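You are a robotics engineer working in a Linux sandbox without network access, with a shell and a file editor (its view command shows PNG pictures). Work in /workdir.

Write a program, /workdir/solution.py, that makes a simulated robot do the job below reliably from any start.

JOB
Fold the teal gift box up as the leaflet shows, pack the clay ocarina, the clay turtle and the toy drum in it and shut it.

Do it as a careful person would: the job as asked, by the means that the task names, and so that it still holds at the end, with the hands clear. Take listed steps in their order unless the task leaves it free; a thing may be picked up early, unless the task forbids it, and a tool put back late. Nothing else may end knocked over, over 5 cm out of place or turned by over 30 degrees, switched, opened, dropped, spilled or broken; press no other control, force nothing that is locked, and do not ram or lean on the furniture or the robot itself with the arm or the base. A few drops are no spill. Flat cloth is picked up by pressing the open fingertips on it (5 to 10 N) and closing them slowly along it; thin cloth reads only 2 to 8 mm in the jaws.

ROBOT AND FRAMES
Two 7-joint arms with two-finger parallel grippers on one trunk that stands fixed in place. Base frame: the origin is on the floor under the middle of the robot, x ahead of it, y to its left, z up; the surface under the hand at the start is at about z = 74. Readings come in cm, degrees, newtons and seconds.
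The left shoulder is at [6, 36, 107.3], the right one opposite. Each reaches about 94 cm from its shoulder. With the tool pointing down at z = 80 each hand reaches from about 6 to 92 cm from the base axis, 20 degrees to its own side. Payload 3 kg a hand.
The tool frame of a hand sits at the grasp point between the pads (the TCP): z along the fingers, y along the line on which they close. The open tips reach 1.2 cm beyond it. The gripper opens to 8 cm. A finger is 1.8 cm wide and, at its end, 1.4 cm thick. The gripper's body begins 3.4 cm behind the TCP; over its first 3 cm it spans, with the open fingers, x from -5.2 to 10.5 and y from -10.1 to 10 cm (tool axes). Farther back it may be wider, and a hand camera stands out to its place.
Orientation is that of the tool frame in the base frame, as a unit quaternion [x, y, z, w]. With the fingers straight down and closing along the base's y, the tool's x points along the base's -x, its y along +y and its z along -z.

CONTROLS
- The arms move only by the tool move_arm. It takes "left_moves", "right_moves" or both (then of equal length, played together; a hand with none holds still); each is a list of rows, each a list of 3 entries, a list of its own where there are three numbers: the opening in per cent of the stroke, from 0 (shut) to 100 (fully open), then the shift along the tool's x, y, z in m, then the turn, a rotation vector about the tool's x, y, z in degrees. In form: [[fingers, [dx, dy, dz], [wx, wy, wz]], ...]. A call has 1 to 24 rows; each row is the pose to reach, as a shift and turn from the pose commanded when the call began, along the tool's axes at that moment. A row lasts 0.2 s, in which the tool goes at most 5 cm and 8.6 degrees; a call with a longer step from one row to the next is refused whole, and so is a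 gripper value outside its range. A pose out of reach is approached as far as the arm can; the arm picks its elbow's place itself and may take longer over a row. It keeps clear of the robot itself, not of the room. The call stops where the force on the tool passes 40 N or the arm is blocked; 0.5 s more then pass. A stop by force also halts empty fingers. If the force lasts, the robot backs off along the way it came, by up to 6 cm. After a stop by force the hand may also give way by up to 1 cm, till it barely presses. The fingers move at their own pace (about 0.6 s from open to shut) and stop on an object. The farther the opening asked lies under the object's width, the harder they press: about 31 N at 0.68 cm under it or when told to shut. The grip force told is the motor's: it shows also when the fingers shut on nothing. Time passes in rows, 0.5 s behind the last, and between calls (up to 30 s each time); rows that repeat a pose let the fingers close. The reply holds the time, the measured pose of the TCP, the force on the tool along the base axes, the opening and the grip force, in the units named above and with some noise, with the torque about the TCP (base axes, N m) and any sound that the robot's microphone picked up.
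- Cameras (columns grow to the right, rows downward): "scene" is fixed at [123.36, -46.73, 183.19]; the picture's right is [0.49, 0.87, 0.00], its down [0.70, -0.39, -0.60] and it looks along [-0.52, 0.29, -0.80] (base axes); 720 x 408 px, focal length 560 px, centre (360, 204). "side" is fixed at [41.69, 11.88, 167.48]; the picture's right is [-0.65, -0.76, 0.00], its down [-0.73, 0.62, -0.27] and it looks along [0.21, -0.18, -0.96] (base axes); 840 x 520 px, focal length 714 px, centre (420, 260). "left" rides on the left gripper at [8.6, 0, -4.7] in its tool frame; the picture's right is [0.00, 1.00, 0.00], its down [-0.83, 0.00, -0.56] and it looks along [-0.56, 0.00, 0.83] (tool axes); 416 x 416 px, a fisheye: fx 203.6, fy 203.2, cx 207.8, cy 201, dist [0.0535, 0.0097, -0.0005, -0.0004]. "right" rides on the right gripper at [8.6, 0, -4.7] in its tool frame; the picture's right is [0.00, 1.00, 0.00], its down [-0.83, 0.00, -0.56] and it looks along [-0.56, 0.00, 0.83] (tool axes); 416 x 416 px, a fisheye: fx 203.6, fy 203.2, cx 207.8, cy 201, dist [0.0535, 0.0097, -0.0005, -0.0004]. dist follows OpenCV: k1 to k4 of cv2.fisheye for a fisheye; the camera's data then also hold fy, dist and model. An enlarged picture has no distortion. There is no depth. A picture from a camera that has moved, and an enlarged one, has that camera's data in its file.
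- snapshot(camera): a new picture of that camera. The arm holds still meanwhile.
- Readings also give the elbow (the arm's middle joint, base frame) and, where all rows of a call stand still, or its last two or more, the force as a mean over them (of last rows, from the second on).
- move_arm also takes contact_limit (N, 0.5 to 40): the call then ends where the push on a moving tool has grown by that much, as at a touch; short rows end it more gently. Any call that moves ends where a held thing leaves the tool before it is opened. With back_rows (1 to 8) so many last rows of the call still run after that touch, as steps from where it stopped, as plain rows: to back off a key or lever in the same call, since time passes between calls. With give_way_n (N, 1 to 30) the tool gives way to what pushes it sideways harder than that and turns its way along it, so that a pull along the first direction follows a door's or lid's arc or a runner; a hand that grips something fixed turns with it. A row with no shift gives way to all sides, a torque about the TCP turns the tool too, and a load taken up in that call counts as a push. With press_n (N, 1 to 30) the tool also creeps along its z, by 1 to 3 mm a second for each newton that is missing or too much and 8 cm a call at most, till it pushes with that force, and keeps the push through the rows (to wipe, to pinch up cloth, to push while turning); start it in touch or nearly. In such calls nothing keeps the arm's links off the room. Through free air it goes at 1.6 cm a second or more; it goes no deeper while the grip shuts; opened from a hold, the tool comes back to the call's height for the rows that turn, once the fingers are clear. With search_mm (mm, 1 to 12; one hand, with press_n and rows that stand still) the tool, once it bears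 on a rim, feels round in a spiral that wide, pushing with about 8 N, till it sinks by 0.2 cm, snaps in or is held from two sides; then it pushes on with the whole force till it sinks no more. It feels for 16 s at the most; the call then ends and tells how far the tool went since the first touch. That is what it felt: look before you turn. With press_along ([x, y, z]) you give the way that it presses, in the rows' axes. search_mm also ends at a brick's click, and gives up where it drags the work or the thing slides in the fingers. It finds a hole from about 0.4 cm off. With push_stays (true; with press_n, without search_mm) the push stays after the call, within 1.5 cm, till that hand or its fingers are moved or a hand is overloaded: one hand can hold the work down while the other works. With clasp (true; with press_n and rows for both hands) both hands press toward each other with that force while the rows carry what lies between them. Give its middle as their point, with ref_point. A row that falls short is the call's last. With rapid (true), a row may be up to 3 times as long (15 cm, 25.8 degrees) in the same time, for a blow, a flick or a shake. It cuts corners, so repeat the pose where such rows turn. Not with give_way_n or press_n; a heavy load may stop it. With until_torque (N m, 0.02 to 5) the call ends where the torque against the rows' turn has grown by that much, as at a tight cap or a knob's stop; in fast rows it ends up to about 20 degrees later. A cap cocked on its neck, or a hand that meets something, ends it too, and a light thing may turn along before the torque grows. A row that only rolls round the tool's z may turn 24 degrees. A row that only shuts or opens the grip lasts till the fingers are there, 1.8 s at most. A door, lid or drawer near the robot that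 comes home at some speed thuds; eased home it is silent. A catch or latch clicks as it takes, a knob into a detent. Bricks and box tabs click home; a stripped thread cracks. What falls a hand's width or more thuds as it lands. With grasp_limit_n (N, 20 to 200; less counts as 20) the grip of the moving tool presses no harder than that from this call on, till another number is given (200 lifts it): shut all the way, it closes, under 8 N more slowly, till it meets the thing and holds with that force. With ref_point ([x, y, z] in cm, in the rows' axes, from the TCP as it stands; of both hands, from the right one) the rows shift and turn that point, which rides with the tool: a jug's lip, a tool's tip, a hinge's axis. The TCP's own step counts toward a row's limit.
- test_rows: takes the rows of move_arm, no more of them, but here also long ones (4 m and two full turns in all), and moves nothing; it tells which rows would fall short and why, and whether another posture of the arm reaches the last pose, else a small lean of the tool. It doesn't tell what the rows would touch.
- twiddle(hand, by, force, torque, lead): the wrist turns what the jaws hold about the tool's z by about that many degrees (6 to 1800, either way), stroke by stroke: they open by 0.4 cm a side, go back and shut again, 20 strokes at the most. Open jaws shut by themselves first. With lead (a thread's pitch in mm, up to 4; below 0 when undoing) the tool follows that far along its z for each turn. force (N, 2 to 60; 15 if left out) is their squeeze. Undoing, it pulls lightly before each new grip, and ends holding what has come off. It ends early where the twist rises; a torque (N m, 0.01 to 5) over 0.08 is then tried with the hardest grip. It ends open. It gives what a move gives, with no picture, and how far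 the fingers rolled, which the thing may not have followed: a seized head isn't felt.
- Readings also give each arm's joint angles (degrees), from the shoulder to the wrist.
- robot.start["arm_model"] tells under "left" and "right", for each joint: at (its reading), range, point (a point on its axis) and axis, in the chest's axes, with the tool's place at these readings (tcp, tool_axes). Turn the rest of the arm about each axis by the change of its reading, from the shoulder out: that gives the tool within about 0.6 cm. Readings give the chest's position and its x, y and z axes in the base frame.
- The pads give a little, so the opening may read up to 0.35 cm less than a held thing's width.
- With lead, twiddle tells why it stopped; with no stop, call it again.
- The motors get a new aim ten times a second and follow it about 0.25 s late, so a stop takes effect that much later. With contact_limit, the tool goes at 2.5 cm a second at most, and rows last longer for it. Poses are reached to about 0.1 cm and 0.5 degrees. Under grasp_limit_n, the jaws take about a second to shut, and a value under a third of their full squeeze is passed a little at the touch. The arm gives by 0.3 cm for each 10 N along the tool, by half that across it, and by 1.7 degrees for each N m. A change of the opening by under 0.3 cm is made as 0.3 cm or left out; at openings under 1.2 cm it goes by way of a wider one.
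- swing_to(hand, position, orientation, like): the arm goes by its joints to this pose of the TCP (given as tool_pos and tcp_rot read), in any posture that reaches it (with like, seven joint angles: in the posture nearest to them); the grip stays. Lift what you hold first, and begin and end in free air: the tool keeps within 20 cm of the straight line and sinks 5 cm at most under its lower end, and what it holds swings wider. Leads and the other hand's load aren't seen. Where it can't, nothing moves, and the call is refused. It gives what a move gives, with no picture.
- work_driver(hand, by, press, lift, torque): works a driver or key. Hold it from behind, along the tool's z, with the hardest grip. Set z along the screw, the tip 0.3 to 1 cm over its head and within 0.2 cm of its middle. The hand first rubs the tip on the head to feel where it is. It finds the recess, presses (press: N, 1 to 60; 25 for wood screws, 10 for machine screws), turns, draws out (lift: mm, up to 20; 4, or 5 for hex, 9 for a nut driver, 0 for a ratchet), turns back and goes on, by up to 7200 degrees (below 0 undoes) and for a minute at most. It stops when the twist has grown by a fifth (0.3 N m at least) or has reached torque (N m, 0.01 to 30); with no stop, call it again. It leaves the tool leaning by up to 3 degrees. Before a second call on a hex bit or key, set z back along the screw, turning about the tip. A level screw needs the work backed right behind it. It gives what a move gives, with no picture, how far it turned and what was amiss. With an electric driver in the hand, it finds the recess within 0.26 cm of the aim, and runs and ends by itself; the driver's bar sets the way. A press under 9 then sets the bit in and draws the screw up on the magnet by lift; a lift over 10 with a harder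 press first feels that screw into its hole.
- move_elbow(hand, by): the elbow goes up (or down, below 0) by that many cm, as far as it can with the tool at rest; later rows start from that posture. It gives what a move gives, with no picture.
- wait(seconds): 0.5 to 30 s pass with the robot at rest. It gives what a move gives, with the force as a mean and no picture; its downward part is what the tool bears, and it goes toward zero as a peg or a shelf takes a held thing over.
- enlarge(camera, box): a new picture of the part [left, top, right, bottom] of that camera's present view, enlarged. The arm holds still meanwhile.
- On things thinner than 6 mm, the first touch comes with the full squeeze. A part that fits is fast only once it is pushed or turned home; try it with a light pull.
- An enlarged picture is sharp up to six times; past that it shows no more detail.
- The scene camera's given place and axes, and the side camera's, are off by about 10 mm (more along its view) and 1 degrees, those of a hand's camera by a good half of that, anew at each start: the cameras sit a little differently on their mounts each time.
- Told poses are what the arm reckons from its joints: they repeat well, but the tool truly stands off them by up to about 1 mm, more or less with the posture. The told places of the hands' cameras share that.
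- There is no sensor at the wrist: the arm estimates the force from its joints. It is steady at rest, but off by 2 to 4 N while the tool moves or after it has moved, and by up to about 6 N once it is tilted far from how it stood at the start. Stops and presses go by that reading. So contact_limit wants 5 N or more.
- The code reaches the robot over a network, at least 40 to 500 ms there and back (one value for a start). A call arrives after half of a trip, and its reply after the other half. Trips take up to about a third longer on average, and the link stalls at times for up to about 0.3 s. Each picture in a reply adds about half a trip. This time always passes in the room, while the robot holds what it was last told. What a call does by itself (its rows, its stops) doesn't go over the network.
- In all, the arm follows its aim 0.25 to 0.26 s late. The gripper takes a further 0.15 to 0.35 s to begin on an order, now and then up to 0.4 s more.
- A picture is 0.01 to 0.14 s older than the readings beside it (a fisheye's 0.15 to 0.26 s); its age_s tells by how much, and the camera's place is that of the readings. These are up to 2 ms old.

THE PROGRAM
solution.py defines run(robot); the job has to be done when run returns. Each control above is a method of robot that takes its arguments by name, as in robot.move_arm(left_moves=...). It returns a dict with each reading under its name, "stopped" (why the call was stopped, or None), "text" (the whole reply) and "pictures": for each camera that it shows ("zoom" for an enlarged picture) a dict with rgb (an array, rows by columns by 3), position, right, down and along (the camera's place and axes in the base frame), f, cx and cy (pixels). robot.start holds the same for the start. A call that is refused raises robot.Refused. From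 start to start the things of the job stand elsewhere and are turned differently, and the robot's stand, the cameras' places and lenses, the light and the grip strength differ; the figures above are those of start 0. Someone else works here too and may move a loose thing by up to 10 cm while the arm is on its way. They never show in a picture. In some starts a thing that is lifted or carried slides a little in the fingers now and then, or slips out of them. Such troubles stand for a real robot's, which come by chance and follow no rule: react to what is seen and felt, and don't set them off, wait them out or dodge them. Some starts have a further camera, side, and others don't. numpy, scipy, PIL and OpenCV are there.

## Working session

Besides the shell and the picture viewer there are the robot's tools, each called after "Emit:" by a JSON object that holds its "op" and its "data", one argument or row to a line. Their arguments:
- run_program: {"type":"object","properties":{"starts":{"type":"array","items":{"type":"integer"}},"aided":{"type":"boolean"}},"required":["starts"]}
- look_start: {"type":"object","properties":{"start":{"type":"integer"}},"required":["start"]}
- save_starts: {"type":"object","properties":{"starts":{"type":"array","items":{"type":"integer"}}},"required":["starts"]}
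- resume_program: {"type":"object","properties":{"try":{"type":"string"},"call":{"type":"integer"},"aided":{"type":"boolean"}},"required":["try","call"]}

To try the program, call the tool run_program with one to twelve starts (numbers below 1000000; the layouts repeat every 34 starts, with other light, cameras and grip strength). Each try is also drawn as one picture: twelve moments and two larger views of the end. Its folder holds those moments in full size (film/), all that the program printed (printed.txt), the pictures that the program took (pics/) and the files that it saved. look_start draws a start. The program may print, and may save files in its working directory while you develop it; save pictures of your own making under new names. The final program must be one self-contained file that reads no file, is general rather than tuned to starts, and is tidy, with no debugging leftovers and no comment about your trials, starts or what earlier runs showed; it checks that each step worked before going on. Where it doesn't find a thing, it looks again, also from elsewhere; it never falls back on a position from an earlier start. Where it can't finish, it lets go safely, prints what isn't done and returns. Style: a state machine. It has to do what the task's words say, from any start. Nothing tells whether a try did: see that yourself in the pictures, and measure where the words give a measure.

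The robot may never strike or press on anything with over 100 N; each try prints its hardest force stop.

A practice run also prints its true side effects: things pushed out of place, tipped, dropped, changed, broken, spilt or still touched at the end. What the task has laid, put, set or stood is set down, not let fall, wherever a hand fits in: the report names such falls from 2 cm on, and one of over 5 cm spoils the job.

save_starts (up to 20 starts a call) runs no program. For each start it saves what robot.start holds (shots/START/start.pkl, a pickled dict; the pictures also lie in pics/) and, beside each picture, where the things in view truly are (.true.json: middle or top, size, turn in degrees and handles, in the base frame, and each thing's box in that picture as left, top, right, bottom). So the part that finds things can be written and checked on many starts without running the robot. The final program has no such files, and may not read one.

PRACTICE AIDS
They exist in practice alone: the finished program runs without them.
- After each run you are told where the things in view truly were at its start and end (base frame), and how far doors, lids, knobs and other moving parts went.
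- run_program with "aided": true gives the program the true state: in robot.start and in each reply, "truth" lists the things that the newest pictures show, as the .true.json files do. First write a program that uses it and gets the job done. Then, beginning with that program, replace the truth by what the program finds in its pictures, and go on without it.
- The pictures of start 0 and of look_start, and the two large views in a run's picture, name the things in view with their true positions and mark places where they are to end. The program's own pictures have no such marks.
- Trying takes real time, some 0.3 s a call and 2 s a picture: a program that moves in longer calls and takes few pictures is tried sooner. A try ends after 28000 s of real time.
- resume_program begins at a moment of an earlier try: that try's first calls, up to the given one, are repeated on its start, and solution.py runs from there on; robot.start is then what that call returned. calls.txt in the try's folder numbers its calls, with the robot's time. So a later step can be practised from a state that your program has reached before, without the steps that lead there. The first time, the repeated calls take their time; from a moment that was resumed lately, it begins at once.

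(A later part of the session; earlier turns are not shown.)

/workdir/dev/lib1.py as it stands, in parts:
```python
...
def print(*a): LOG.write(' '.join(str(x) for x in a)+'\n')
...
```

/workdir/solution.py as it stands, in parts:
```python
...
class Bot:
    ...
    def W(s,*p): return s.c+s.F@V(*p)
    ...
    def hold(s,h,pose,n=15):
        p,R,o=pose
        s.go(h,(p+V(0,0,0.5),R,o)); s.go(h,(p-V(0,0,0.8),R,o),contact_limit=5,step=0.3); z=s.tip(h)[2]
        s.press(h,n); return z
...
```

View /workdir/v/a.png

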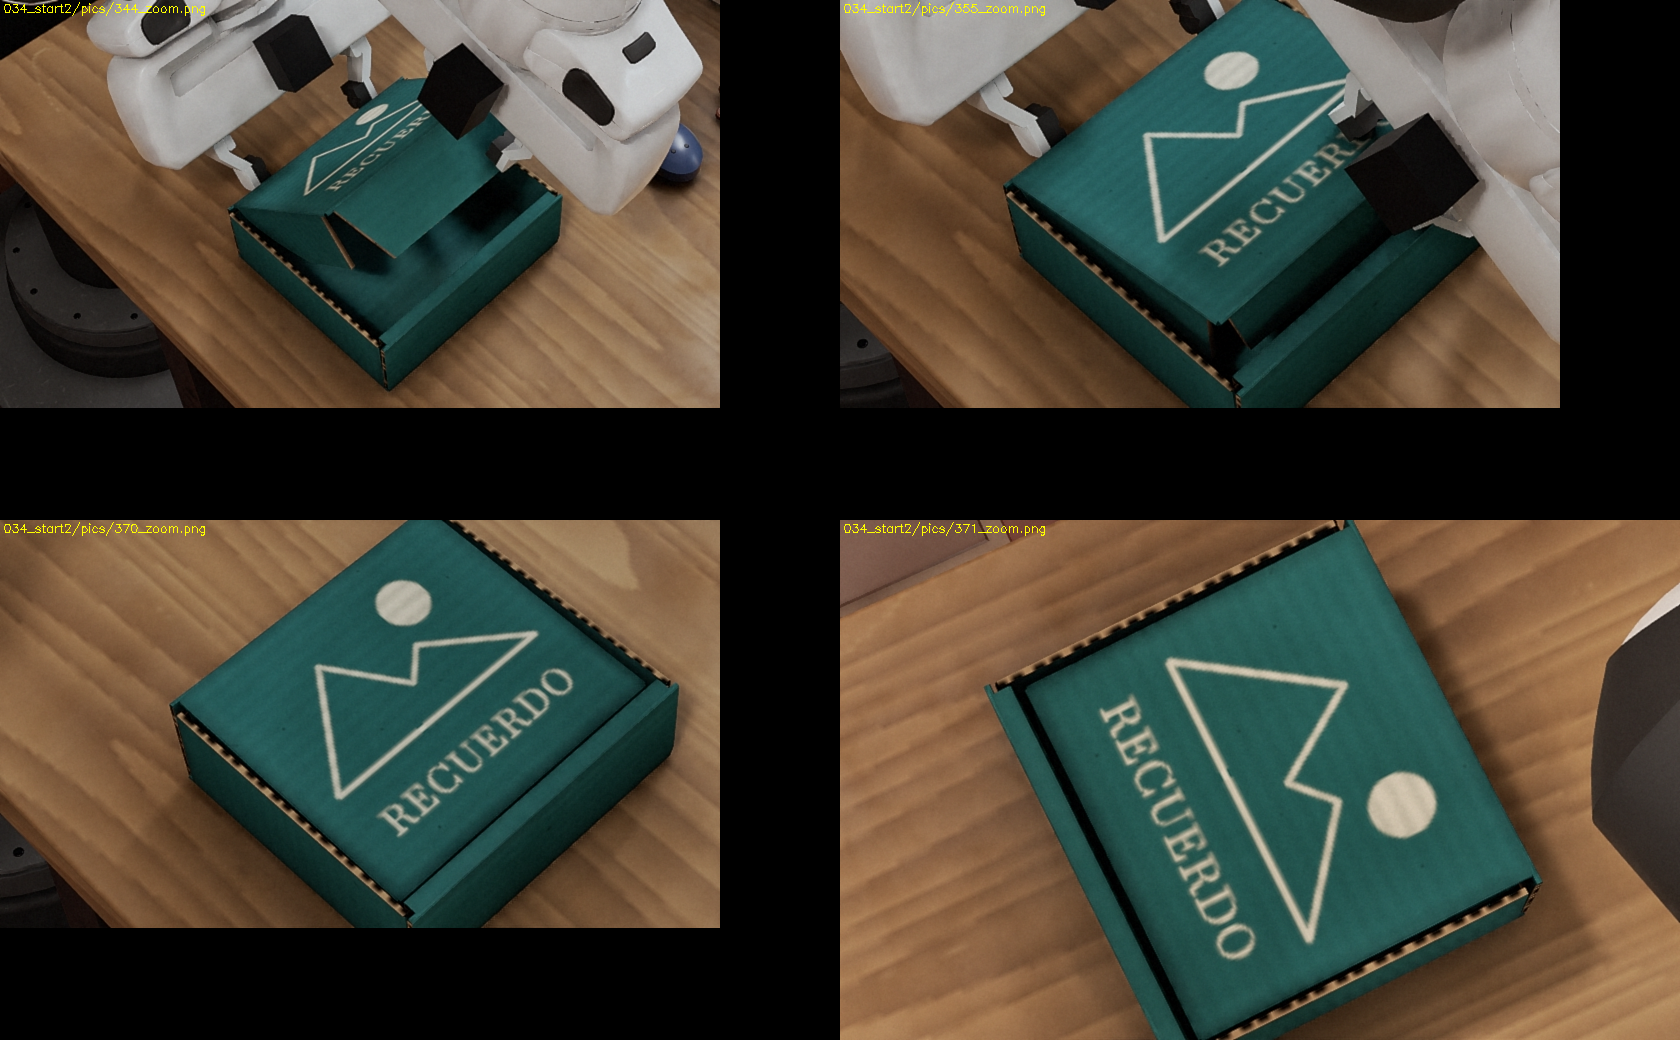

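```bash
cd /workdir && nproc; cat dev/tops.py; python - <<'E'
import json,glob,numpy as np
for i in range(34):
    T={}
    for f in glob.glob(f'shots/{i}/pics/*.true.json'):
        d=json.load(open(f)); d=d if isinstance(d,list) else d.get('things',d)
        for t in d: T[t['name']]=t
    if i==0: print({k:v for k,v in T.items() if 'gift' not in k})
    b=T['teal gift box']; a=np.radians(b['yaw']); Y=np.array([-np.sin(a),np.cos(a)]); c=np.array(b['centre'][:2]); m=c+6*Y
    U=np.array([np.cos(a),np.sin(a)]); U*=np.sign(U[1])
    s='%2d box %4.1f %5.1f yaw %4.0f mid %4.1f %5.1f |'%(i,*c,b['yaw'],*m)
    for n in ('clay ocarina','clay turtle','toy drum'):
        if n in T:
            p=np.array(T[n]['centre'][:2]); s+=' (%2.0f,%3.0f dy%3.0f)'%(p[0],p[1],p[1]-m[1])
        else: s+=' (   ?   )'
    l=T.get('leaflet'); 
    if l: s+=' leaf %2.0f dy%3.0f yaw %4.0f'%(l['centre'][0],l['centre'][1]-m[1],l['yaw'])
    print(s)
E
```

```text
2
import pickle,cv2,numpy as np,sys
def rect(p,x0,x1,y0,y1,res,z=74):
    xs=np.arange(x1,x0,-res); ys=np.arange(y1,y0,-res)
    X,Y=np.meshgrid(xs,ys,indexing='ij')
    d=np.stack([X,Y,np.full_like(X,z)],-1)-np.array(p['position'])
    zz=d@np.array(p['along']); u=p['cx']+p['f']*(d@np.array(p['right']))/zz; v=p['cy']+p['f']*(d@np.array(p['down']))/zz
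    return cv2.remap(p['rgb'][...,::-1].copy(),u.astype('f4'),v.astype('f4'),cv2.INTER_LINEAR)
ims=[]
for s in map(int,sys.argv[1:]):
    d=pickle.load(open(f'shots/{s}/start.pkl','rb'))
    res=0.3; im=rect(d['pictures']['scene'],15,110,-50,35,res)
    for x in range(20,110,10):
        r=int((110-x)/res); cv2.line(im,(0,r),(8,r),(0,255,255),1); cv2.putText(im,str(x),(9,r+3),0,0.3,(0,255,255))
    for y in range(-40,40,10):
        c=int((35-y)/res); cv2.line(im,(c,im.shape[0]),(c,im.shape[0]-8),(0,255,255),1); cv2.putText(im,str(y),(c-8,im.shape[0]-10),0,0.3,(0,255,255))
    cv2.putText(im,str(s),(im.shape[1]-30,15),0,0.55,(255,255,0),2)
    ims.append(im)
while len(ims)%6: ims.append(ims[0]*0)
cv2.imwrite('v/a.png',np.vstack([np.hstack(ims[i:i+6]) for i in range(0,len(ims),6)]))
{'clay ocarina': {'name': 'clay ocarina', 'centre': [72.7, 8.8, 75.1], 'size': [5.1, 4.5, 2.2], 'yaw': -10.0, 'tilt': 0, 'foot_top_z': [74.0, 76.2], 'box': [125, 194, 143, 214]}, 'clay turtle': {'name': 'clay turtle', 'centre': [60.0, 6.8, 75.1], 'size': [5.6, 4.0, 2.2], 'yaw': 84.0, 'tilt': 0, 'foot_top_z': [74.0, 76.2], 'box': [100, 141, 128, 163]}, 'toy drum': {'name': 'toy drum', 'centre': [53.0, 8.3, 75.1], 'size': [4.2, 4.2, 2.2], 'yaw': 108.0, 'tilt': 0, 'foot_top_z': [74.0, 76.2], 'box': [100, 106, 127, 132]}, 'leaflet': {'name': 'leaflet', 'centre': [56.7, 23.9, 87.3], 'size': [42.0, 19.3, 26.5], 'yaw': 1.0, 'tilt': 0, 'foot_top_z': [74.0, 100.5], 'box': [122, -45, 289, 323]}}
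 0 box 58.2 -15.0 yaw  -91 mid 64.2 -15.1 | (73,  9 dy 24) (60,  7 dy 22) (53,  8 dy 23) leaf 57 dy 39 yaw    1
 1 box 67.4 -13.9 yaw   68 mid 61.8 -11.7 | (76,  3 dy 15) (64,  8 dy 19) (52, 10 dy 21) leaf 60 dy 36 yaw   -2
 2 box 59.5  -3.9 yaw   91 mid 53.5  -4.0 | (64, 14 dy 19) (66, 22 dy 26) (44, 14 dy 18) leaf 60 dy 42 yaw    5
 3 box 55.8   0.8 yaw   71 mid 50.1   2.8 | (69, 21 dy 18) (56, 24 dy 22) (45, 24 dy 21) leaf 53 dy 37 yaw    1
 4 box 68.2 -17.6 yaw  110 mid 62.6 -19.7 | (82,  6 dy 25) (66,  3 dy 23) (52,  2 dy 22) leaf 64 dy 40 yaw   -1
 5 box 57.1  -8.1 yaw  101 mid 51.2  -9.2 | (66,  8 dy 17) (41,  7 dy 16) (49,  7 dy 17) leaf 54 dy 33 yaw   -4
 6 box 51.8  -1.6 yaw -114 mid 57.3  -4.0 | (70, 22 dy 26) (70, 12 dy 16) (62, 18 dy 22) leaf 58 dy 41 yaw    2
 7 box 64.8  -2.4 yaw   94 mid 58.8  -2.8 | (76, 15 dy 18) (62, 17 dy 20) (46, 13 dy 16) leaf 61 dy 40 yaw    0
 8 box 62.2 -10.6 yaw   80 mid 56.3  -9.6 | (73, 10 dy 19) (58, 14 dy 23) (44, 12 dy 22) leaf 66 dy 39 yaw    2
 9 box 51.4 -10.8 yaw  108 mid 45.7 -12.7 | (72,  4 dy 17) (53,  6 dy 19) (41,  9 dy 22) leaf 47 dy 38 yaw    1
10 box 70.1 -15.7 yaw   73 mid 64.4 -13.9 | (78,  4 dy 18) (65,  6 dy 20) (58,  6 dy 20) leaf 60 dy 37 yaw   -2
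11 box 63.3  -2.7 yaw   84 mid 57.3  -2.1 | (85,  8 dy 11) (70, 14 dy 17) (49, 16 dy 18) leaf 73 dy 34 yaw    7
12 box 67.3  -9.9 yaw  112 mid 61.7 -12.1 | (76, 12 dy 24) (39, 10 dy 23) (55,  8 dy 21) leaf 53 dy 42 yaw   -1
13 box 59.4 -13.5 yaw  119 mid 54.2 -16.4 | (81,  2 dy 19) (57,  6 dy 22) (42,  2 dy 19) leaf 55 dy 45 yaw   -3
14 box 65.2 -20.1 yaw   82 mid 59.3 -19.3 | (85, -9 dy 10) (74,  0 dy 20) (57,  1 dy 20) leaf 68 dy 38 yaw   -3
15 box 53.0  -5.7 yaw  -92 mid 59.0  -5.9 | (66, 11 dy 17) (57, 10 dy 16) (46, 13 dy 19) leaf 55 dy 33 yaw    2
16 box 50.6 -23.1 yaw  113 mid 45.1 -25.4 | (37, -8 dy 18) (64,  0 dy 26) (72, -2 dy 23) leaf 51 dy 44 yaw   -6
17 box 65.0 -11.4 yaw   76 mid 59.2  -9.9 | (85,  3 dy 13) (65, 12 dy 22) (82, 12 dy 22) leaf 63 dy 43 yaw    5
18 box 63.7  -0.5 yaw   85 mid 57.7   0.0 | (71, 16 dy 16) (79, 15 dy 15) (49, 18 dy 17) leaf 50 dy 34 yaw    4
19 box 60.6 -15.6 yaw   65 mid 55.2 -13.1 | (75,  2 dy 15) (56,  8 dy 21) (49,  8 dy 21) leaf 58 dy 36 yaw    0
20 box 67.9  -8.4 yaw   81 mid 62.0  -7.5 | (89, 12 dy 20) (67, 12 dy 19) (52, 13 dy 20) leaf 62 dy 37 yaw   -4
21 box 59.7  -3.4 yaw   96 mid 53.7  -4.0 | (77, 12 dy 16) (67, 15 dy 19) (46, 12 dy 16) leaf 69 dy 37 yaw   -4
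22 box 69.8 -14.3 yaw   92 mid 63.8 -14.5 | (84,  5 dy 20) (62,  5 dy 19) (44,  2 dy 17) leaf 56 dy 38 yaw   -2
23 box 60.0 -13.6 yaw  121 mid 54.9 -16.7 | (81,  1 dy 17) (63, 12 dy 28) (41,  1 dy 18) leaf 55 dy 45 yaw   -4
24 box 55.5  -0.3 yaw -121 mid 60.6  -3.4 | (59, 21 dy 24) (67, 21 dy 25) (50, 23 dy 27) leaf 53 dy 43 yaw   -3
25 box 46.8  -8.3 yaw  -80 mid 52.7  -7.3 | (81,  6 dy 13) (67, 13 dy 20) (42, 10 dy 18) leaf 59 dy 39 yaw    1
26 box 69.2  -2.0 yaw   93 mid 63.2  -2.3 | (90, 13 dy 16) (65, 17 dy 19) (56, 18 dy 20) leaf 65 dy 35 yaw    0
27 box 56.4 -21.0 yaw  -93 mid 62.4 -21.3 | (74, -1 dy 20) (61,  3 dy 24) (51,  5 dy 26) leaf 56 dy 41 yaw    0
28 box 51.3  -6.4 yaw  100 mid 45.4  -7.4 | (70, 10 dy 18) (58, 12 dy 20) (43, 11 dy 19) leaf 58 dy 38 yaw    0
29 box 66.9 -12.9 yaw   76 mid 61.1 -11.4 | (82,  4 dy 15) (70, 12 dy 24) (58, 10 dy 21) leaf 67 dy 39 yaw    1
30 box 58.0 -14.1 yaw   62 mid 52.7 -11.3 | (75, -3 dy  9) (61,  5 dy 17) (52,  8 dy 19) leaf 62 dy 35 yaw   -4
31 box 62.8 -20.4 yaw   65 mid 57.4 -17.9 | (61,  0 dy 18) (80,  7 dy 25) (71,  6 dy 24) leaf 61 dy 43 yaw    1
32 box 62.4 -11.9 yaw   68 mid 56.8  -9.7 | (54, 13 dy 22) (73,  5 dy 15) (61, 13 dy 23) leaf 60 dy 38 yaw    2
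33 box 61.6 -11.3 yaw  101 mid 55.7 -12.4 | (84,  9 dy 21) (70,  8 dy 20) (62,  7 dy 19) leaf 69 dy 36 yaw    2
```

```bash
cd /workdir && python dev/tops.py 1 4 5 6 9 11 13 14 15 16 18 22 23 24 25 26 30 31
```

```text
(no output)
```

View /workdir/v/a.png

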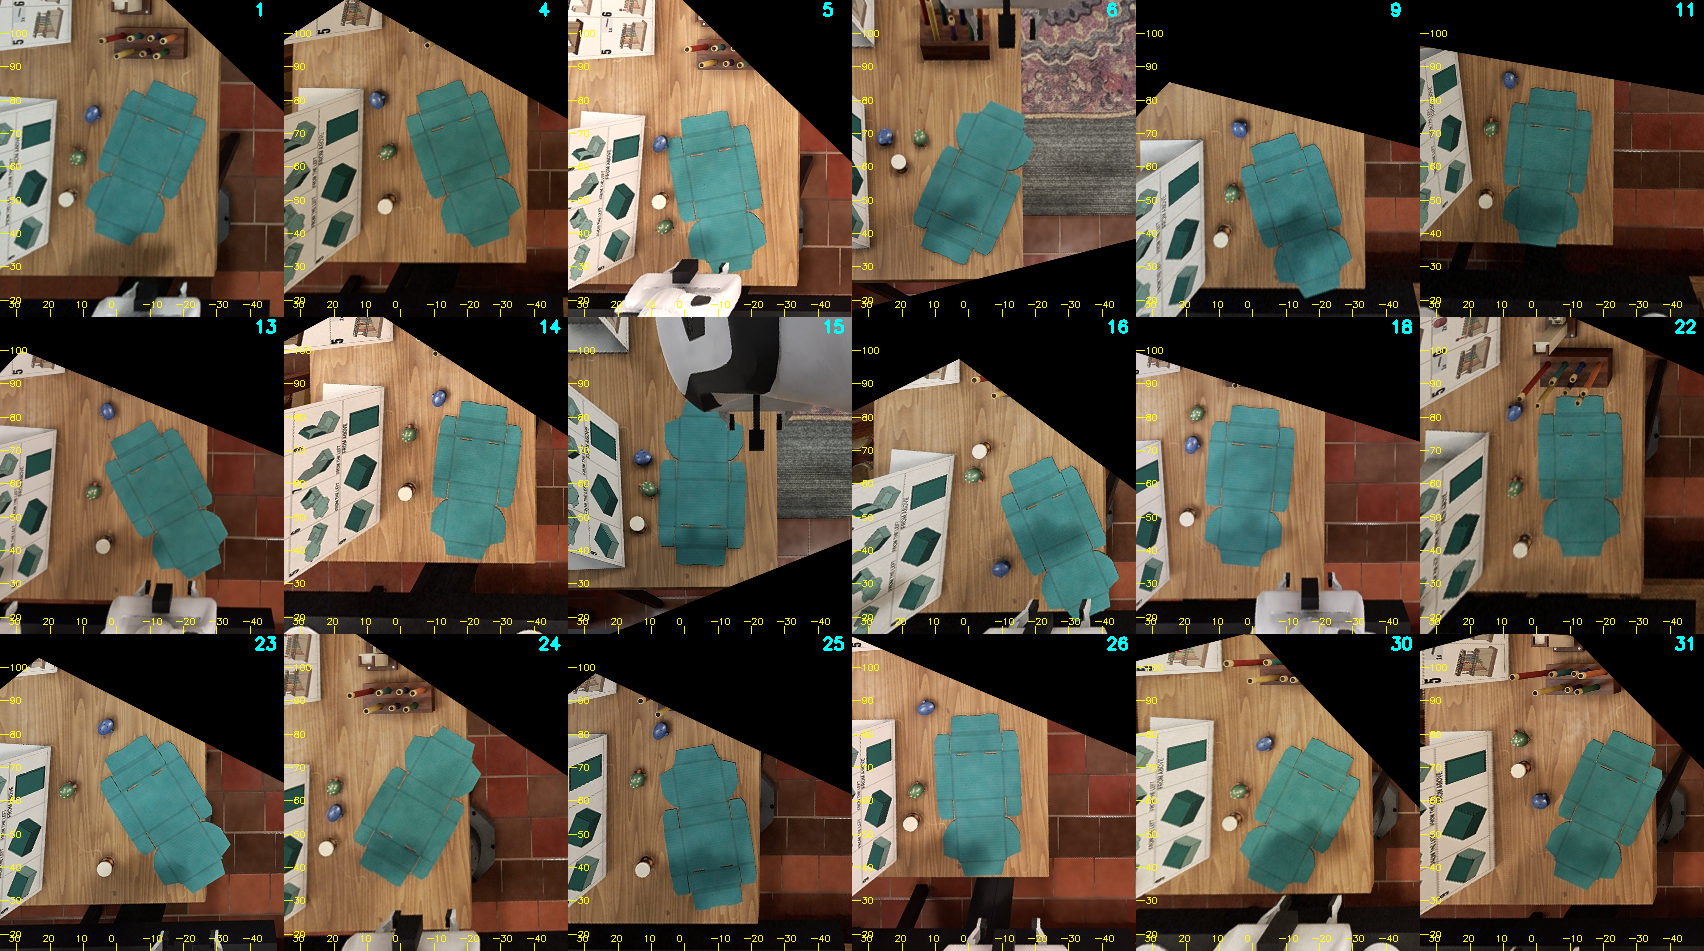

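Emit:
{"op": "save_starts", "data": {
  "starts": [34,36,59,61,70,1002,1025,5000]
}}

```text
shots/34: start.pkl, pics/000_scene.true.json, pics/000_right.true.json, pics/000_left.true.json, pics/000_side.true.json
shots/36: start.pkl, pics/000_scene.true.json, pics/000_right.true.json, pics/000_left.true.json, pics/000_side.true.json
shots/59: start.pkl, pics/000_scene.true.json, pics/000_right.true.json, pics/000_left.true.json, pics/000_side.true.json
shots/61: start.pkl, pics/000_scene.true.json, pics/000_right.true.json, pics/000_left.true.json, pics/000_side.true.json
shots/70: start.pkl, pics/000_scene.true.json, pics/000_right.true.json, pics/000_left.true.json, pics/000_side.true.json
shots/1002: start.pkl, pics/000_scene.true.json, pics/000_right.true.json, pics/000_left.true.json, pics/000_side.true.json
shots/1025: start.pkl, pics/000_scene.true.json, pics/000_right.true.json, pics/000_left.true.json, pics/000_side.true.json
shots/5000: start.pkl, pics/000_scene.true.json, pics/000_right.true.json, pics/000_left.true.json, pics/000_side.true.json
```

```bash
cd /workdir && python - <<'E'
import json,glob,numpy as np,pickle
for i in (0,34,2,36,70,5000,25,59,27,61,16,1002,5,1025):
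    T={}
    for f in glob.glob(f'shots/{i}/pics/*.true.json'):
        d=json.load(open(f)); d=d if isinstance(d,list) else d.get('things',d)
        for t in d: T[t['name']]=t
    s=pickle.load(open(f'shots/{i}/start.pkl','rb'))
    print(i,i%34,[(T[n]['centre'],T[n]['yaw']) for n in ('teal gift box','clay ocarina','toy drum') if n in T],np.round(s['pictures']['scene']['position']),s['left_tool_pos'],s['right_tool_pos'],s['chest position'],'side' in s['pictures'])
E
```

```text
0 0 [([58.2, -15.0, 74.1], -91.0), ([72.7, 8.8, 75.1], -10.0), ([53.0, 8.3, 75.1], 108.0)] [123. -47. 183.] [56.19, 26.74, 107.27] [58.78, -21.04, 103.2] [-0.02, -0.02, 107.3] True
34 0 [([58.2, -15.0, 74.1], -91.0), ([72.7, 8.8, 75.1], -10.0), ([53.0, 8.3, 75.1], 108.0)] [120. -39. 141.] [55.39, 16.27, 108.14] [54.16, -26.16, 101.85] [0.0, 0.01, 107.3] True
2 2 [([59.5, -3.9, 74.1], 91.0), ([64.4, 14.5, 75.1], -19.0), ([43.8, 14.4, 75.1], 152.0)] [ 97. -35. 152.] [48.09, 28.07, 99.59] [51.05, -13.68, 99.47] [-0.0, 0.0, 107.28] True
36 2 [([59.5, -3.9, 74.1], 91.0), ([64.4, 14.5, 75.1], -19.0), ([43.8, 14.4, 75.1], 152.0)] [131. -22. 173.] [56.61, 34.1, 104.85] [62.03, -10.74, 103.04] [-0.01, 0.01, 107.29] True
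70 2 [([59.5, -3.9, 74.1], 91.0), ([64.4, 14.5, 75.1], -19.0), ([43.8, 14.4, 75.1], 152.0)] [112. -28. 143.] [49.85, 27.93, 99.43] [54.89, -11.79, 99.2] [0.0, -0.01, 107.3] True
5000 2 [([59.5, -3.9, 74.1], 91.0), ([64.4, 14.5, 75.1], -19.0), ([43.8, 14.4, 75.1], 152.0)] [111. -11. 146.] [55.89, 35.48, 102.39] [61.99, -13.65, 99.73] [-0.0, 0.0, 107.3] True
25 25 [([46.8, -8.3, 74.1], -80.0), ([81.4, 6.2, 75.1], -26.0), ([41.9, 10.4, 75.1], 178.0)] [115. -32. 138.] [50.45, 18.4, 106.35] [53.92, -26.58, 106.01] [-0.0, -0.02, 107.29] True
59 25 [([46.8, -8.3, 74.1], -80.0), ([81.4, 6.2, 75.1], -26.0), ([41.9, 10.4, 75.1], 178.0)] [124. -18. 131.] [56.52, 23.28, 102.94] [64.47, -23.83, 105.85] [0.0, -0.01, 107.29] True
27 27 [([56.4, -21.0, 74.1], -93.0), ([74.5, -1.1, 75.1], -73.0), ([50.7, 5.1, 75.1], 118.0)] [123. -31. 141.] [52.98, 14.58, 102.6] [43.52, -28.67, 104.19] [0.0, 0.01, 107.3] True
61 27 [([56.4, -21.0, 74.1], -93.0), ([74.5, -1.1, 75.1], -73.0), ([50.7, 5.1, 75.1], 118.0)] [118. -46. 138.] [64.88, 22.96, 99.85] [58.85, -35.18, 103.82] [-0.0, -0.0, 107.3] True
16 16 [([50.6, -23.1, 74.1], 113.0), ([37.1, -7.8, 75.1], -92.0), ([72.4, -2.3, 75.1], -1.0)] [103. -58. 138.] [48.28, 5.45, 100.3] [56.44, -37.68, 100.87] [-0.01, 0.01, 107.32] True
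1002 16 [([50.6, -23.1, 74.1], 113.0), ([37.1, -7.8, 75.1], -92.0), ([72.4, -2.3, 75.1], -1.0)] [104. -80. 174.] [56.06, 11.78, 100.65] [54.99, -38.41, 99.68] [0.01, -0.0, 107.3] True
5 5 [([57.1, -8.1, 74.1], 101.0), ([66.0, 7.6, 75.1], -22.0), ([49.4, 7.4, 75.1], -159.0)] [103. -54. 179.] [57.2, 24.9, 98.61] [50.14, -18.62, 105.01] [-0.0, 0.0, 107.3] True
1025 5 [([57.1, -8.1, 74.1], 101.0), ([66.0, 7.6, 75.1], -22.0), ([49.4, 7.4, 75.1], -159.0)] [112. -27. 135.] [56.92, 22.58, 103.57] [49.8, -17.85, 97.85] [-0.0, 0.01, 107.28] True
```

```bash
mkdir -p /workdir/src && cd /workdir
cat > src/a_head.py <<'E'
"""Fold the teal gift box, pack three toys in it and shut it.

Lengths are in cm, angles in degrees. Box work is described in the box's own frame:
U across the box toward the robot's left, Y from the front wall toward the lid, Z up from the table.
"""
from collections import namedtuple

import cv2
import numpy as np
from scipy.spatial.transform import Rotation

HANDS = ('left', 'right')
SIDE = {'left': 1, 'right': -1}
OTHER = {'left': 'right', 'right': 'left'}
TABLE = 74.0


def vec(*values):
    return np.array(values, float)


def sind(angle):
    return np.sin(np.radians(angle))


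def cosd(angle):
    return np.cos(np.radians(angle))


def unit(angle):
    return vec(cosd(angle), sind(angle))


def steps(start, end, size):
    """Values from just after start up to end, at most size apart."""
    return np.linspace(start, end, int(np.ceil(abs(end - start) / size - 1e-6)) + 1)[1:]


class Failed(Exception):
    """A step did not go as planned; the state machine looks again and decides."""


E
cat > src/b_arms.py <<'E'
# ---------------------------------------------------------------- arms

TIP = 1.25              # fingertips beyond the TCP
FINGER = 1.25           # from a finger's pad to its back
HALF_WIDTH = 0.9        # half a finger's width
WRIST = 21.0            # wrist above the TCP, along the tool
REACH = 78.0            # comfortable distance from shoulder to wrist
SHOULDER = {'left': vec(6, 36, 107.3), 'right': vec(6, -36, 107.3)}
MID_HEADING = {'left': 95.0, 'right': 230.0}    # middle of each wrist's travel
DOWN = np.diag([1.0, -1.0, -1.0])

Pose = namedtuple('Pose', 'place axes opening')


def attitude(head, lean, roll):
    """Upright axes turned to a heading, leaned toward it and rolled toward its left."""
    return Rotation.from_euler('ZXY', [head, -roll, lean], degrees=True).as_matrix()


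def hand_angles(hand, axes):
    """Heading (within the wrist's travel), lean and roll of a tool orientation."""
    head, roll, lean = Rotation.from_matrix(axes @ DOWN).as_euler('ZXY', degrees=True)
    return vec((head - MID_HEADING[hand] + 180) % 360 + MID_HEADING[hand] - 180, lean, -roll)


def stretch(hand, pose):
    """Distance from the shoulder to the wrist in that pose."""
    return np.linalg.norm(pose.place - WRIST * pose.axes[:, 2] - SHOULDER[hand])


class Frame:
    """A frame on the table. With mirror set its first axis is flipped."""

    def __init__(self, x, y, yaw=0.0, mirror=False, z=TABLE):
        self.origin = vec(x, y, z)
        self.axes = attitude(yaw, 0, 0) @ np.diag([-1.0 if mirror else 1.0, 1.0, 1.0])

    def world(self, points):
        return self.origin + np.asarray(points, float) @ self.axes.T

    def local(self, points):
        return (np.asarray(points, float) - self.origin) @ self.axes

    def pose(self, point, head, lean=0.0, roll=0.0, opening=0.0, ahead=0.0, aside=0.0):
        """The pose that puts one spot of the fingertips' plane at point.

        The camera side of the hand faces head. The spot lies ahead (toward head) and aside
        (toward head + 90) of the middle between the tips.
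        """
        turn = self.axes @ attitude(head, lean, roll)
        x, z = turn[:, 0], -turn[:, 2]
        return Pose(self.world(point) - turn @ vec(ahead, aside, -TIP), np.c_[x, np.cross(z, x), z], opening)


class Arms:
    """Moves the hands through poses given in the base frame and keeps the latest readings."""

    def __init__(self, robot):
        self.robot = robot
        self.reply = robot.start
        self.aim = {hand: self.measured(hand) for hand in HANDS}
        self.stale = set()

    def measured(self, hand):
        axes = Rotation.from_quat(self.reply[hand + '_tcp_rot']).as_matrix()
        return Pose(vec(*self.reply[hand + '_tool_pos']), axes, min(8.0, self.opening(hand)))

    def opening(self, hand):
        return self.reply[hand + '_opening']

    def force(self, hand):
        return vec(*self.reply[hand + '_contact_force'])

    def tips(self, hand):
        pose = self.measured(hand)
        return pose.place + TIP * pose.axes[:, 2]

    def shifted(self, hand, shift, opening=None):
        aim = self.aim[hand]
        return Pose(aim.place + shift, aim.axes, aim.opening if opening is None else opening)

    def raised(self, hand, by, opening=None):
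        return self.shifted(hand, vec(0, 0, by), opening)

    def _rows(self, ways, step, turn):
        """Cuts the ways into short rows, the same number for each hand."""
        rows = {hand: [] for hand in ways}
        last = {hand: self.aim[hand] for hand in ways}
        for index in range(len(next(iter(ways.values())))):
            legs = {}
            for hand, way in ways.items():
                legs[hand] = [np.r_[pose.place, hand_angles(hand, pose.axes), pose.opening]
                              for pose in (last[hand], way[index])]
                last[hand] = way[index]
            count = 1
            for a, b in legs.values():
                dh, dl, dr = np.abs(b - a)[3:6]
                angle = np.sqrt(dh ** 2 + dl ** 2 + dr ** 2 + 2 * dh * dl * sind(max(abs(a[5]), abs(b[5]))))
                count = max(count, int(np.ceil(max(np.linalg.norm((b - a)[:3]) / step, angle / turn) - 1e-6)))
            for hand, (a, b) in legs.items():
                for share in np.arange(1, count + 1) / count:
                    v = a + (b - a) * share
                    rows[hand].append(Pose(v[:3], attitude(*v[3:6]) @ DOWN, v[6]))
        return rows

    def _send(self, rows, options):
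        """One call of move_arm; the aims follow what the robot then holds."""
        moves = {}
        for hand, poses in rows.items():
            place, axes, _ = self.aim[hand]
            moves[hand + '_moves'] = [
                [float(np.clip(pose.opening * 12.5, 0, 100)), ((pose.place - place) @ axes / 100).tolist(),
                 np.degrees(Rotation.from_matrix(axes.T @ pose.axes).as_rotvec()).tolist()] for pose in poses]
        self.reply = self.robot.move_arm(**moves, **options)
        stop = self.reply['stopped'] or ''
        gentle = 'press_n' in options or 'as much' in stop
        trouble = stop if stop and not gentle else None
        for hand, poses in rows.items():
            goal, now = poses[-1], self.measured(hand)
            short = hand + ' hand out of reach' in self.reply['text']
            if stop or gentle or short:
                same = gentle and Rotation.from_matrix(goal.axes.T @ now.axes).magnitude() < 0.03
                self.aim[hand] = Pose(now.place, goal.axes if same else now.axes, goal.opening)
                self.stale.add(hand)
                if short and not stop and np.linalg.norm(goal.place - now.place) > 0.7:
                    trouble = 'the %s hand fell short of its pose' % hand
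            else:
                travelled = np.linalg.norm(goal.place - self.aim[hand].place) > 1
                self.aim[hand] = goal
                if hand in self.stale and travelled and np.linalg.norm(self.force(hand)) < 4:
                    self.aim[hand] = goal._replace(place=now.place)
                    self.stale.discard(hand)
        if trouble:
            raise Failed(trouble)
        return bool(stop)

    def move(self, ways, step=4.5, turn=8.0, **options):
        """Plays equally long lists of poses together. Tells whether a touch ended the move."""
        rows = self._rows(ways, step, turn)
        if len(next(iter(rows.values()))) <= 24:
            return self._send(rows, options)
        if self._send({hand: poses[:24] for hand, poses in rows.items()}, options):
            return True
        return self.move({hand: poses[24:] for hand, poses in rows.items()}, 4.9, 8.5, **options)

    def go(self, hand, *poses, **options):
        return self.move({hand: poses}, **options)

    def touch(self, hand, goal, step=0.3):
        """Goes toward goal till the hand meets something."""
        return self.go(hand, goal, step=step, contact_limit=5)

    def press(self, hand, force, stay=False):
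        """Presses straight down with that force."""
        aim = self.aim[hand]
        self.go(hand, *[aim] * 4, press_n=force, push_stays=stay, press_along=(-aim.axes[2]).tolist())

    def grip(self, hand, pose, force):
        """Shuts the fingers in that pose and tells the width of what they hold."""
        self.go(hand, *[pose._replace(opening=0.0)] * 2, grasp_limit_n=force)
        return self.opening(hand)


E
cat > dev/s1.py <<'E'
import pickle
def run(robot):
    A=Arms(robot); W=Frame(0,0); out={}; T={}
    def keep(r):
        for t in r.get('truth',[]): T[t['name']]=t
        return r
    keep(robot.start)
    def shot(name,hand,box=None):
        r=keep(robot.enlarge(camera=hand,box=box) if box else robot.snapshot(camera=hand))
        out[name]=dict(r['pictures']['zoom' if box else hand],tool=tuple(A.measured(hand)),q=r.get(hand+'_joint angles'))
    spot={'left':(62,15,30),'right':(59,-15,30)}
    A.move({h:[A.raised(h,max(0,106-A.aim[h].place[2])),W.pose(spot[h],180,-34,0,8)] for h in HANDS})
    for h in HANDS: shot('survey_'+h,h); shot('surveyz_'+h,h,[48,41,368,361])
    b=T['teal gift box']; F=Frame(*b['centre'][:2],b['yaw'],b['yaw']<0)
    A.move({h:[F.pose((SIDE[h]*14,6,29),90-90*SIDE[h],0,0,8)] for h in HANDS})
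    for h in HANDS: shot('look_'+h,h); shot('lookz_'+h,h,[58,51,358,351])
    A.go('right',W.pose((50,-40,30),270,0,0,8))
    for n in ('clay ocarina','clay turtle','toy drum'):
        if n not in T: continue
        x,y,_=T[n]['centre']
        if x>72: continue
        A.go('left',A.raised('left',1),W.pose((x-2,y-3,20),180,0,0,8)); shot(n,'left',[158,131,258,231])
    out['truth']=T
    pickle.dump(out,open('data.pkl','wb'))
E
cat src/a_head.py src/b_arms.py dev/s1.py > solution.py
```

```text
(no output)
```

Emit:
{"op": "run_program", "data": {
  "starts": [5,6,11,13,14,15,16,17,22,23,26,30],
  "aided": true
}}

```text
start 5: the program ran to its end; ended at 16 s after 17 calls; force stops 0; side effects: none; picture: runs/036_start5/film.png
truly, at the start (base frame, cm): teal gift box middle [57.1, -8.1, 74.1], turned 101.0 degrees; clay ocarina middle [66.0, 7.6, 75.1], turned -22.0 degrees; teal gift box inside top [56.9, -8.1, 74.3], turned 101.0 degrees; clay turtle middle [41.1, 6.7, 75.1], turned 118.0 degrees; toy drum middle [49.4, 7.4, 75.1], turned -159.0 degrees; leaflet middle [53.9, 23.8, 87.3], turned -4.0 degrees; teal gift box left back ear middle [49.6, -20.0, 74.1], turned to 0.0 degrees (shut 90.0, open 0.0); teal gift box left side middle [59.0, -18.1, 74.1], turned to -0.0 degrees (shut 90.0, open 0.0); teal gift box back wall middle [47.5, -10.0, 74.1], turned to -0.0 degrees (shut 90.0, open 0.0); teal gift box left lid wing middle [40.0, -20.8, 74.1], turned to 0.0 degrees (shut 90.0, open 0.0); teal gift box right front ear middle [64.7, 3.8, 74.1], turned to -0.0 degrees (shut 90.0, open 0.0); teal gift box right side middle [55.1, 1.9, 74.1], turned to -0.0 degrees (shut 90.0, open 0.0); teal gift box lid middle [38.5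, -11.8, 74.1], turned to 0.0 degrees (shut 90.0, open 0.0); teal gift box left front ear middle [68.6, -16.2, 74.1], turned to -0.0 degrees (shut 90.0, open 0.0); teal gift box right back ear middle [45.6, 0.0, 74.1], turned to 0.0 degrees (shut 90.0, open 0.0); teal gift box front wall middle [66.6, -6.2, 74.1], turned to -0.0 degrees (shut 90.0, open 0.0)
truly, at the end (base frame, cm): teal gift box middle [57.1, -8.1, 74.1], turned 101.0 degrees; clay ocarina middle [66.0, 7.6, 75.1], turned -22.0 degrees; teal gift box inside top [56.9, -8.1, 74.3], turned 101.0 degrees; clay turtle middle [41.1, 6.7, 75.1], turned 118.0 degrees; toy drum middle [49.4, 7.4, 75.1], turned -159.0 degrees; teal gift box right back ear middle [45.6, 0.0, 74.1], turned to 0.0 degrees (shut 90.0, open 0.0); teal gift box right side middle [55.1, 1.9, 74.1], turned to -0.0 degrees (shut 90.0, open 0.0); leaflet middle [53.9, 23.8, 87.3], turned -4.0 degrees; teal gift box right lid wing middle [36.4, -2.9, 74.1], turned to 0.0 degrees (shut 90.0, open 0.0); teal gift box back wall middle [47.5, -10.0, 74.1], turned to -0.0 degrees (shut 90.0, open 0.0); teal gift box right front ear middle [64.7, 3.8, 74.1], turned to -0.0 degrees (shut 90.0, open 0.0); teal gift box lid middle [38.5, -11.8, 74.1], turned to 0.0 degrees (shut 90.0, open 0.0); teal gift box front wall middle [66.6, -6.2, 74.1], turned to -0.0 degrees (shut 90.0, open 0.0); teal gift box wall top middle [69.4, -5.6, 74.1], turned to -0.0 degrees (shut 90.0, open 0.0); teal gift box left back ear middle [49.6, -20.0, 74.1], turned to 0.0 degrees (shut 90.0, open 0.0); teal gift box lid flap middle [29.9, -13.5, 74.1], turned to 0.0 degrees (shut 90.0, open 0.0)
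truly, parts that move: teal gift box left back ear turns from 90 (shut) to 0 (open) degrees: 0 at the start, 0 to 0 on the way, 0 at the end; teal gift box left side turns from 90 (shut) to 0 (open) degrees: -0 at the start, -0 to -0 on the way, -0 at the end; teal gift box back wall turns from 90 (shut) to 0 (open) degrees: -0 at the start, -0 to -0 on the way, -0 at the end; teal gift box left lid wing turns from 90 (shut) to 0 (open) degrees: 0 at the start, 0 to 0 on the way, 0 at the end; teal gift box right front ear turns from 90 (shut) to 0 (open) degrees: -0 at the start, -0 to -0 on the way, -0 at the end; teal gift box right side turns from 90 (shut) to 0 (open) degrees: -0 at the start, -0 to -0 on the way, -0 at the end; teal gift box lid turns from 90 (shut) to 0 (open) degrees: 0 at the start, 0 to 0 on the way, 0 at the end; teal gift box left front ear turns from 90 (shut) to 0 (open) degrees: -0 at the start, -0 to -0 on the way, -0 at the end

start 6: the program ran to its end; ended at 19 s after 17 calls; force stops 0; side effects: none; picture: runs/036_start6/film.png
truly, at the start (base frame, cm): teal gift box middle [51.8, -1.6, 74.1], turned -114.0 degrees; clay ocarina middle [69.7, 21.8, 75.1], turned -45.0 degrees; teal gift box inside top [52.0, -1.7, 74.3], turned -114.0 degrees; clay turtle middle [70.3, 11.7, 75.1], turned -14.0 degrees; toy drum middle [61.8, 17.7, 75.1], turned 70.0 degrees; leaflet middle [58.5, 37.2, 87.3], turned 2.0 degrees; teal gift box right back ear middle [56.4, -14.9, 74.1], turned to 0.0 degrees (shut 90.0, open 0.0); teal gift box right lid wing middle [65.6, -17.8, 74.1], turned to 0.0 degrees (shut 90.0, open 0.0); teal gift box back wall middle [60.7, -5.6, 74.1], turned to -0.0 degrees (shut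 90.0, open 0.0); teal gift box lid middle [69.1, -9.4, 74.1], turned to 0.0 degrees (shut 90.0, open 0.0); teal gift box right side middle [47.6, -10.9, 74.1], turned to -0.0 degrees (shut 90.0, open 0.0); teal gift box lid flap middle [77.0, -13.0, 74.1], turned to 0.0 degrees (shut 90.0, open 0.0); teal gift box left lid wing middle [73.1, -1.2, 74.1], turned to 0.0 degrees (shut 90.0, open 0.0); teal gift box left back ear middle [64.8, 3.7, 74.1], turned to 0.0 degrees (shut 90.0, open 0.0); teal gift box left front ear middle [47.1, 11.7, 74.1], turned to -0.0 degrees (shut 90.0, open 0.0); teal gift box left side middle [56.0, 7.7, 74.1], turned to -0.0 degrees (shut 90.0, open 0.0)
truly, at the end (base frame, cm): teal gift box middle [51.8, -1.6, 74.1], turned -114.0 degrees; clay ocarina middle [69.7, 21.8, 75.1], turned -45.0 degrees; teal gift box inside top [52.0, -1.7, 74.3], turned -114.0 degrees; clay turtle middle [70.3, 11.7, 75.1], turned -14.0 degrees; toy drum middle [61.8, 17.7, 75.1], turned 70.0 degrees; teal gift box left side middle [56.0, 7.7, 74.1], turned to -0.0 degrees (shut 90.0, open 0.0); teal gift box left back ear middle [64.8, 3.7, 74.1], turned to 0.0 degrees (shut 90.0, open 0.0); teal gift box left front ear middle [47.1, 11.7, 74.1], turned to -0.0 degrees (shut 90.0, open 0.0); leaflet middle [58.5, 37.2, 87.3], turned 2.0 degrees; teal gift box back wall middle [60.7, -5.6, 74.1], turned to -0.0 degrees (shut 90.0, open 0.0); teal gift box left lid wing middle [73.1, -1.2, 74.1], turned to 0.0 degrees (shut 90.0, open 0.0); teal gift box front wall middle [42.9, 2.4, 74.1], turned to -0.0 degrees (shut 90.0, open 0.0); teal gift box wall top middle [40.3, 3.6, 74.1], turned to -0.0 degrees (shut 90.0, open 0.0); teal gift box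 inner wall middle [37.7, 4.7, 74.1], turned to 0.0 degrees (shut 90.0, open 0.0); teal gift box lid middle [69.1, -9.4, 74.1], turned to 0.0 degrees (shut 90.0, open 0.0); teal gift box right side middle [47.6, -10.9, 74.1], turned to -0.0 degrees (shut 90.0, open 0.0)
truly, parts that move: teal gift box right back ear turns from 90 (shut) to 0 (open) degrees: 0 at the start, 0 to 0 on the way, 0 at the end; teal gift box right lid wing turns from 90 (shut) to 0 (open) degrees: 0 at the start, 0 to 0 on the way, 0 at the end; teal gift box back wall turns from 90 (shut) to 0 (open) degrees: -0 at the start, -0 to -0 on the way, -0 at the end; teal gift box lid turns from 90 (shut) to 0 (open) degrees: 0 at the start, 0 to 0 on the way, 0 at the end; teal gift box right side turns from 90 (shut) to 0 (open) degrees: -0 at the start, -0 to -0 on the way, -0 at the end; teal gift box lid flap turns from 90 (shut) to 0 (open) degrees: 0 at the start, 0 to 0 on the way, 0 at the end; teal gift box left lid wing turns from 90 (shut) to 0 (open) degrees: 0 at the start, 0 to 0 on the way, 0 at the end; teal gift box left back ear turns from 90 (shut) to 0 (open) degrees: 0 at the start, 0 to 0 on the way, 0 at the end

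start 11: the program ran to its end; ended at 14 s after 15 calls; force stops 0; side effects: none; picture: runs/036_start11/film.png
truly, at the start (base frame, cm): teal gift box middle [63.3, -2.7, 74.1], turned 84.0 degrees; clay ocarina middle [84.6, 8.5, 75.1], turned 11.0 degrees; teal gift box inside top [63.1, -2.7, 74.3], turned 84.0 degrees; clay turtle middle [70.1, 14.5, 75.1], turned 0.0 degrees; toy drum middle [48.6, 15.7, 75.1], turned -156.0 degrees; teal gift box left side middle [62.3, -12.9, 74.1], turned to -0.0 degrees (shut 90.0, open 0.0); teal gift box left back ear middle [52.7, -11.9, 74.1], turned to 0.0 degrees (shut 90.0, open 0.0); teal gift box left front ear middle [72.0, -13.8, 74.1], turned to -0.0 degrees (shut 90.0, open 0.0); teal gift box back wall middle [53.6, -1.8, 74.1], turned to -0.0 degrees (shut 90.0, open 0.0); teal gift box left lid wing middle [43.3, -9.9, 74.1], turned to 0.0 degrees (shut 90.0, open 0.0); leaflet middle [72.9, 32.4, 87.3], turned 7.0 degrees; teal gift box right lid wing middle [45.1, 8.3, 74.1], turned to 0.0 degrees (shut 90.0, open 0.0); teal gift box front wall middle [73.0, -3.7, 74.1], turned to -0.0 degrees (shut 90.0, open 0.0); teal gift box right back ear middle [54.7, 8.4, 74.1], turned to 0.0 degrees (shut 90.0, open 0.0); teal gift box lid middle [44.5, -0.8, 74.1], turned to 0.0 degrees (shut 90.0, open 0.0); teal gift box wall top middle [75.9, -4.0, 74.1], turned to -0.0 degrees (shut 90.0, open 0.0)
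truly, at the end (base frame, cm): teal gift box middle [63.3, -2.7, 74.1], turned 84.0 degrees; clay ocarina middle [84.6, 8.5, 75.1], turned 11.0 degrees; teal gift box inside top [63.1, -2.7, 74.3], turned 84.0 degrees; clay turtle middle [70.1, 14.5, 75.1], turned 0.0 degrees; toy drum middle [48.6, 15.7, 75.1], turned -156.0 degrees; teal gift box right lid wing middle [45.1, 8.3, 74.1], turned to 0.0 degrees (shut 90.0, open 0.0); teal gift box right back ear middle [54.7, 8.4, 74.1], turned to 0.0 degrees (shut 90.0, open 0.0); teal gift box lid middle [44.5, -0.8, 74.1], turned to 0.0 degrees (shut 90.0, open 0.0); teal gift box back wall middle [53.6, -1.8, 74.1], turned to -0.0 degrees (shut 90.0, open 0.0); teal gift box lid flap middle [35.8, 0.0, 74.1], turned to 0.0 degrees (shut 90.0, open 0.0); teal gift box right side middle [64.3, 7.4, 74.1], turned to -0.0 degrees (shut 90.0, open 0.0); teal gift box left lid wing middle [43.3, -9.9, 74.1], turned to 0.0 degrees (shut 90.0, open 0.0); teal gift box left back ear middle [52.7, -11.9, 74.1], turned to 0.0 degrees (shut 90.0, open 0.0); leaflet middle [72.9, 32.4, 87.3], turned 7.0 degrees; teal gift box right front ear middle [74.0, 6.5, 74.1], turned to -0.0 degrees (shut 90.0, open 0.0); teal gift box left side middle [62.3, -12.9, 74.1], turned to -0.0 degrees (shut 90.0, open 0.0)
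truly, parts that move: teal gift box left side turns from 90 (shut) to 0 (open) degrees: -0 at the start, -0 to -0 on the way, -0 at the end; teal gift box left back ear turns from 90 (shut) to 0 (open) degrees: 0 at the start, 0 to 0 on the way, 0 at the end; teal gift box left front ear turns from 90 (shut) to 0 (open) degrees: -0 at the start, -0 to -0 on the way, -0 at the end; teal gift box back wall turns from 90 (shut) to 0 (open) degrees: -0 at the start, -0 to -0 on the way, -0 at the end; teal gift box left lid wing turns from 90 (shut) to 0 (open) degrees: 0 at the start, 0 to 0 on the way, 0 at the end; teal gift box right lid wing turns from 90 (shut) to 0 (open) degrees: 0 at the start, 0 to 0 on the way, 0 at the end; teal gift box front wall turns from 90 (shut) to 0 (open) degrees: -0 at the start, -0 to -0 on the way, -0 at the end; teal gift box right back ear turns from 90 (shut) to 0 (open) degrees: 0 at the start, 0 to 0 on the way, 0 at the end

start 13: the program ran to its end; ended at 16 s after 15 calls; force stops 0; side effects: none; picture: runs/036_start13/film.png
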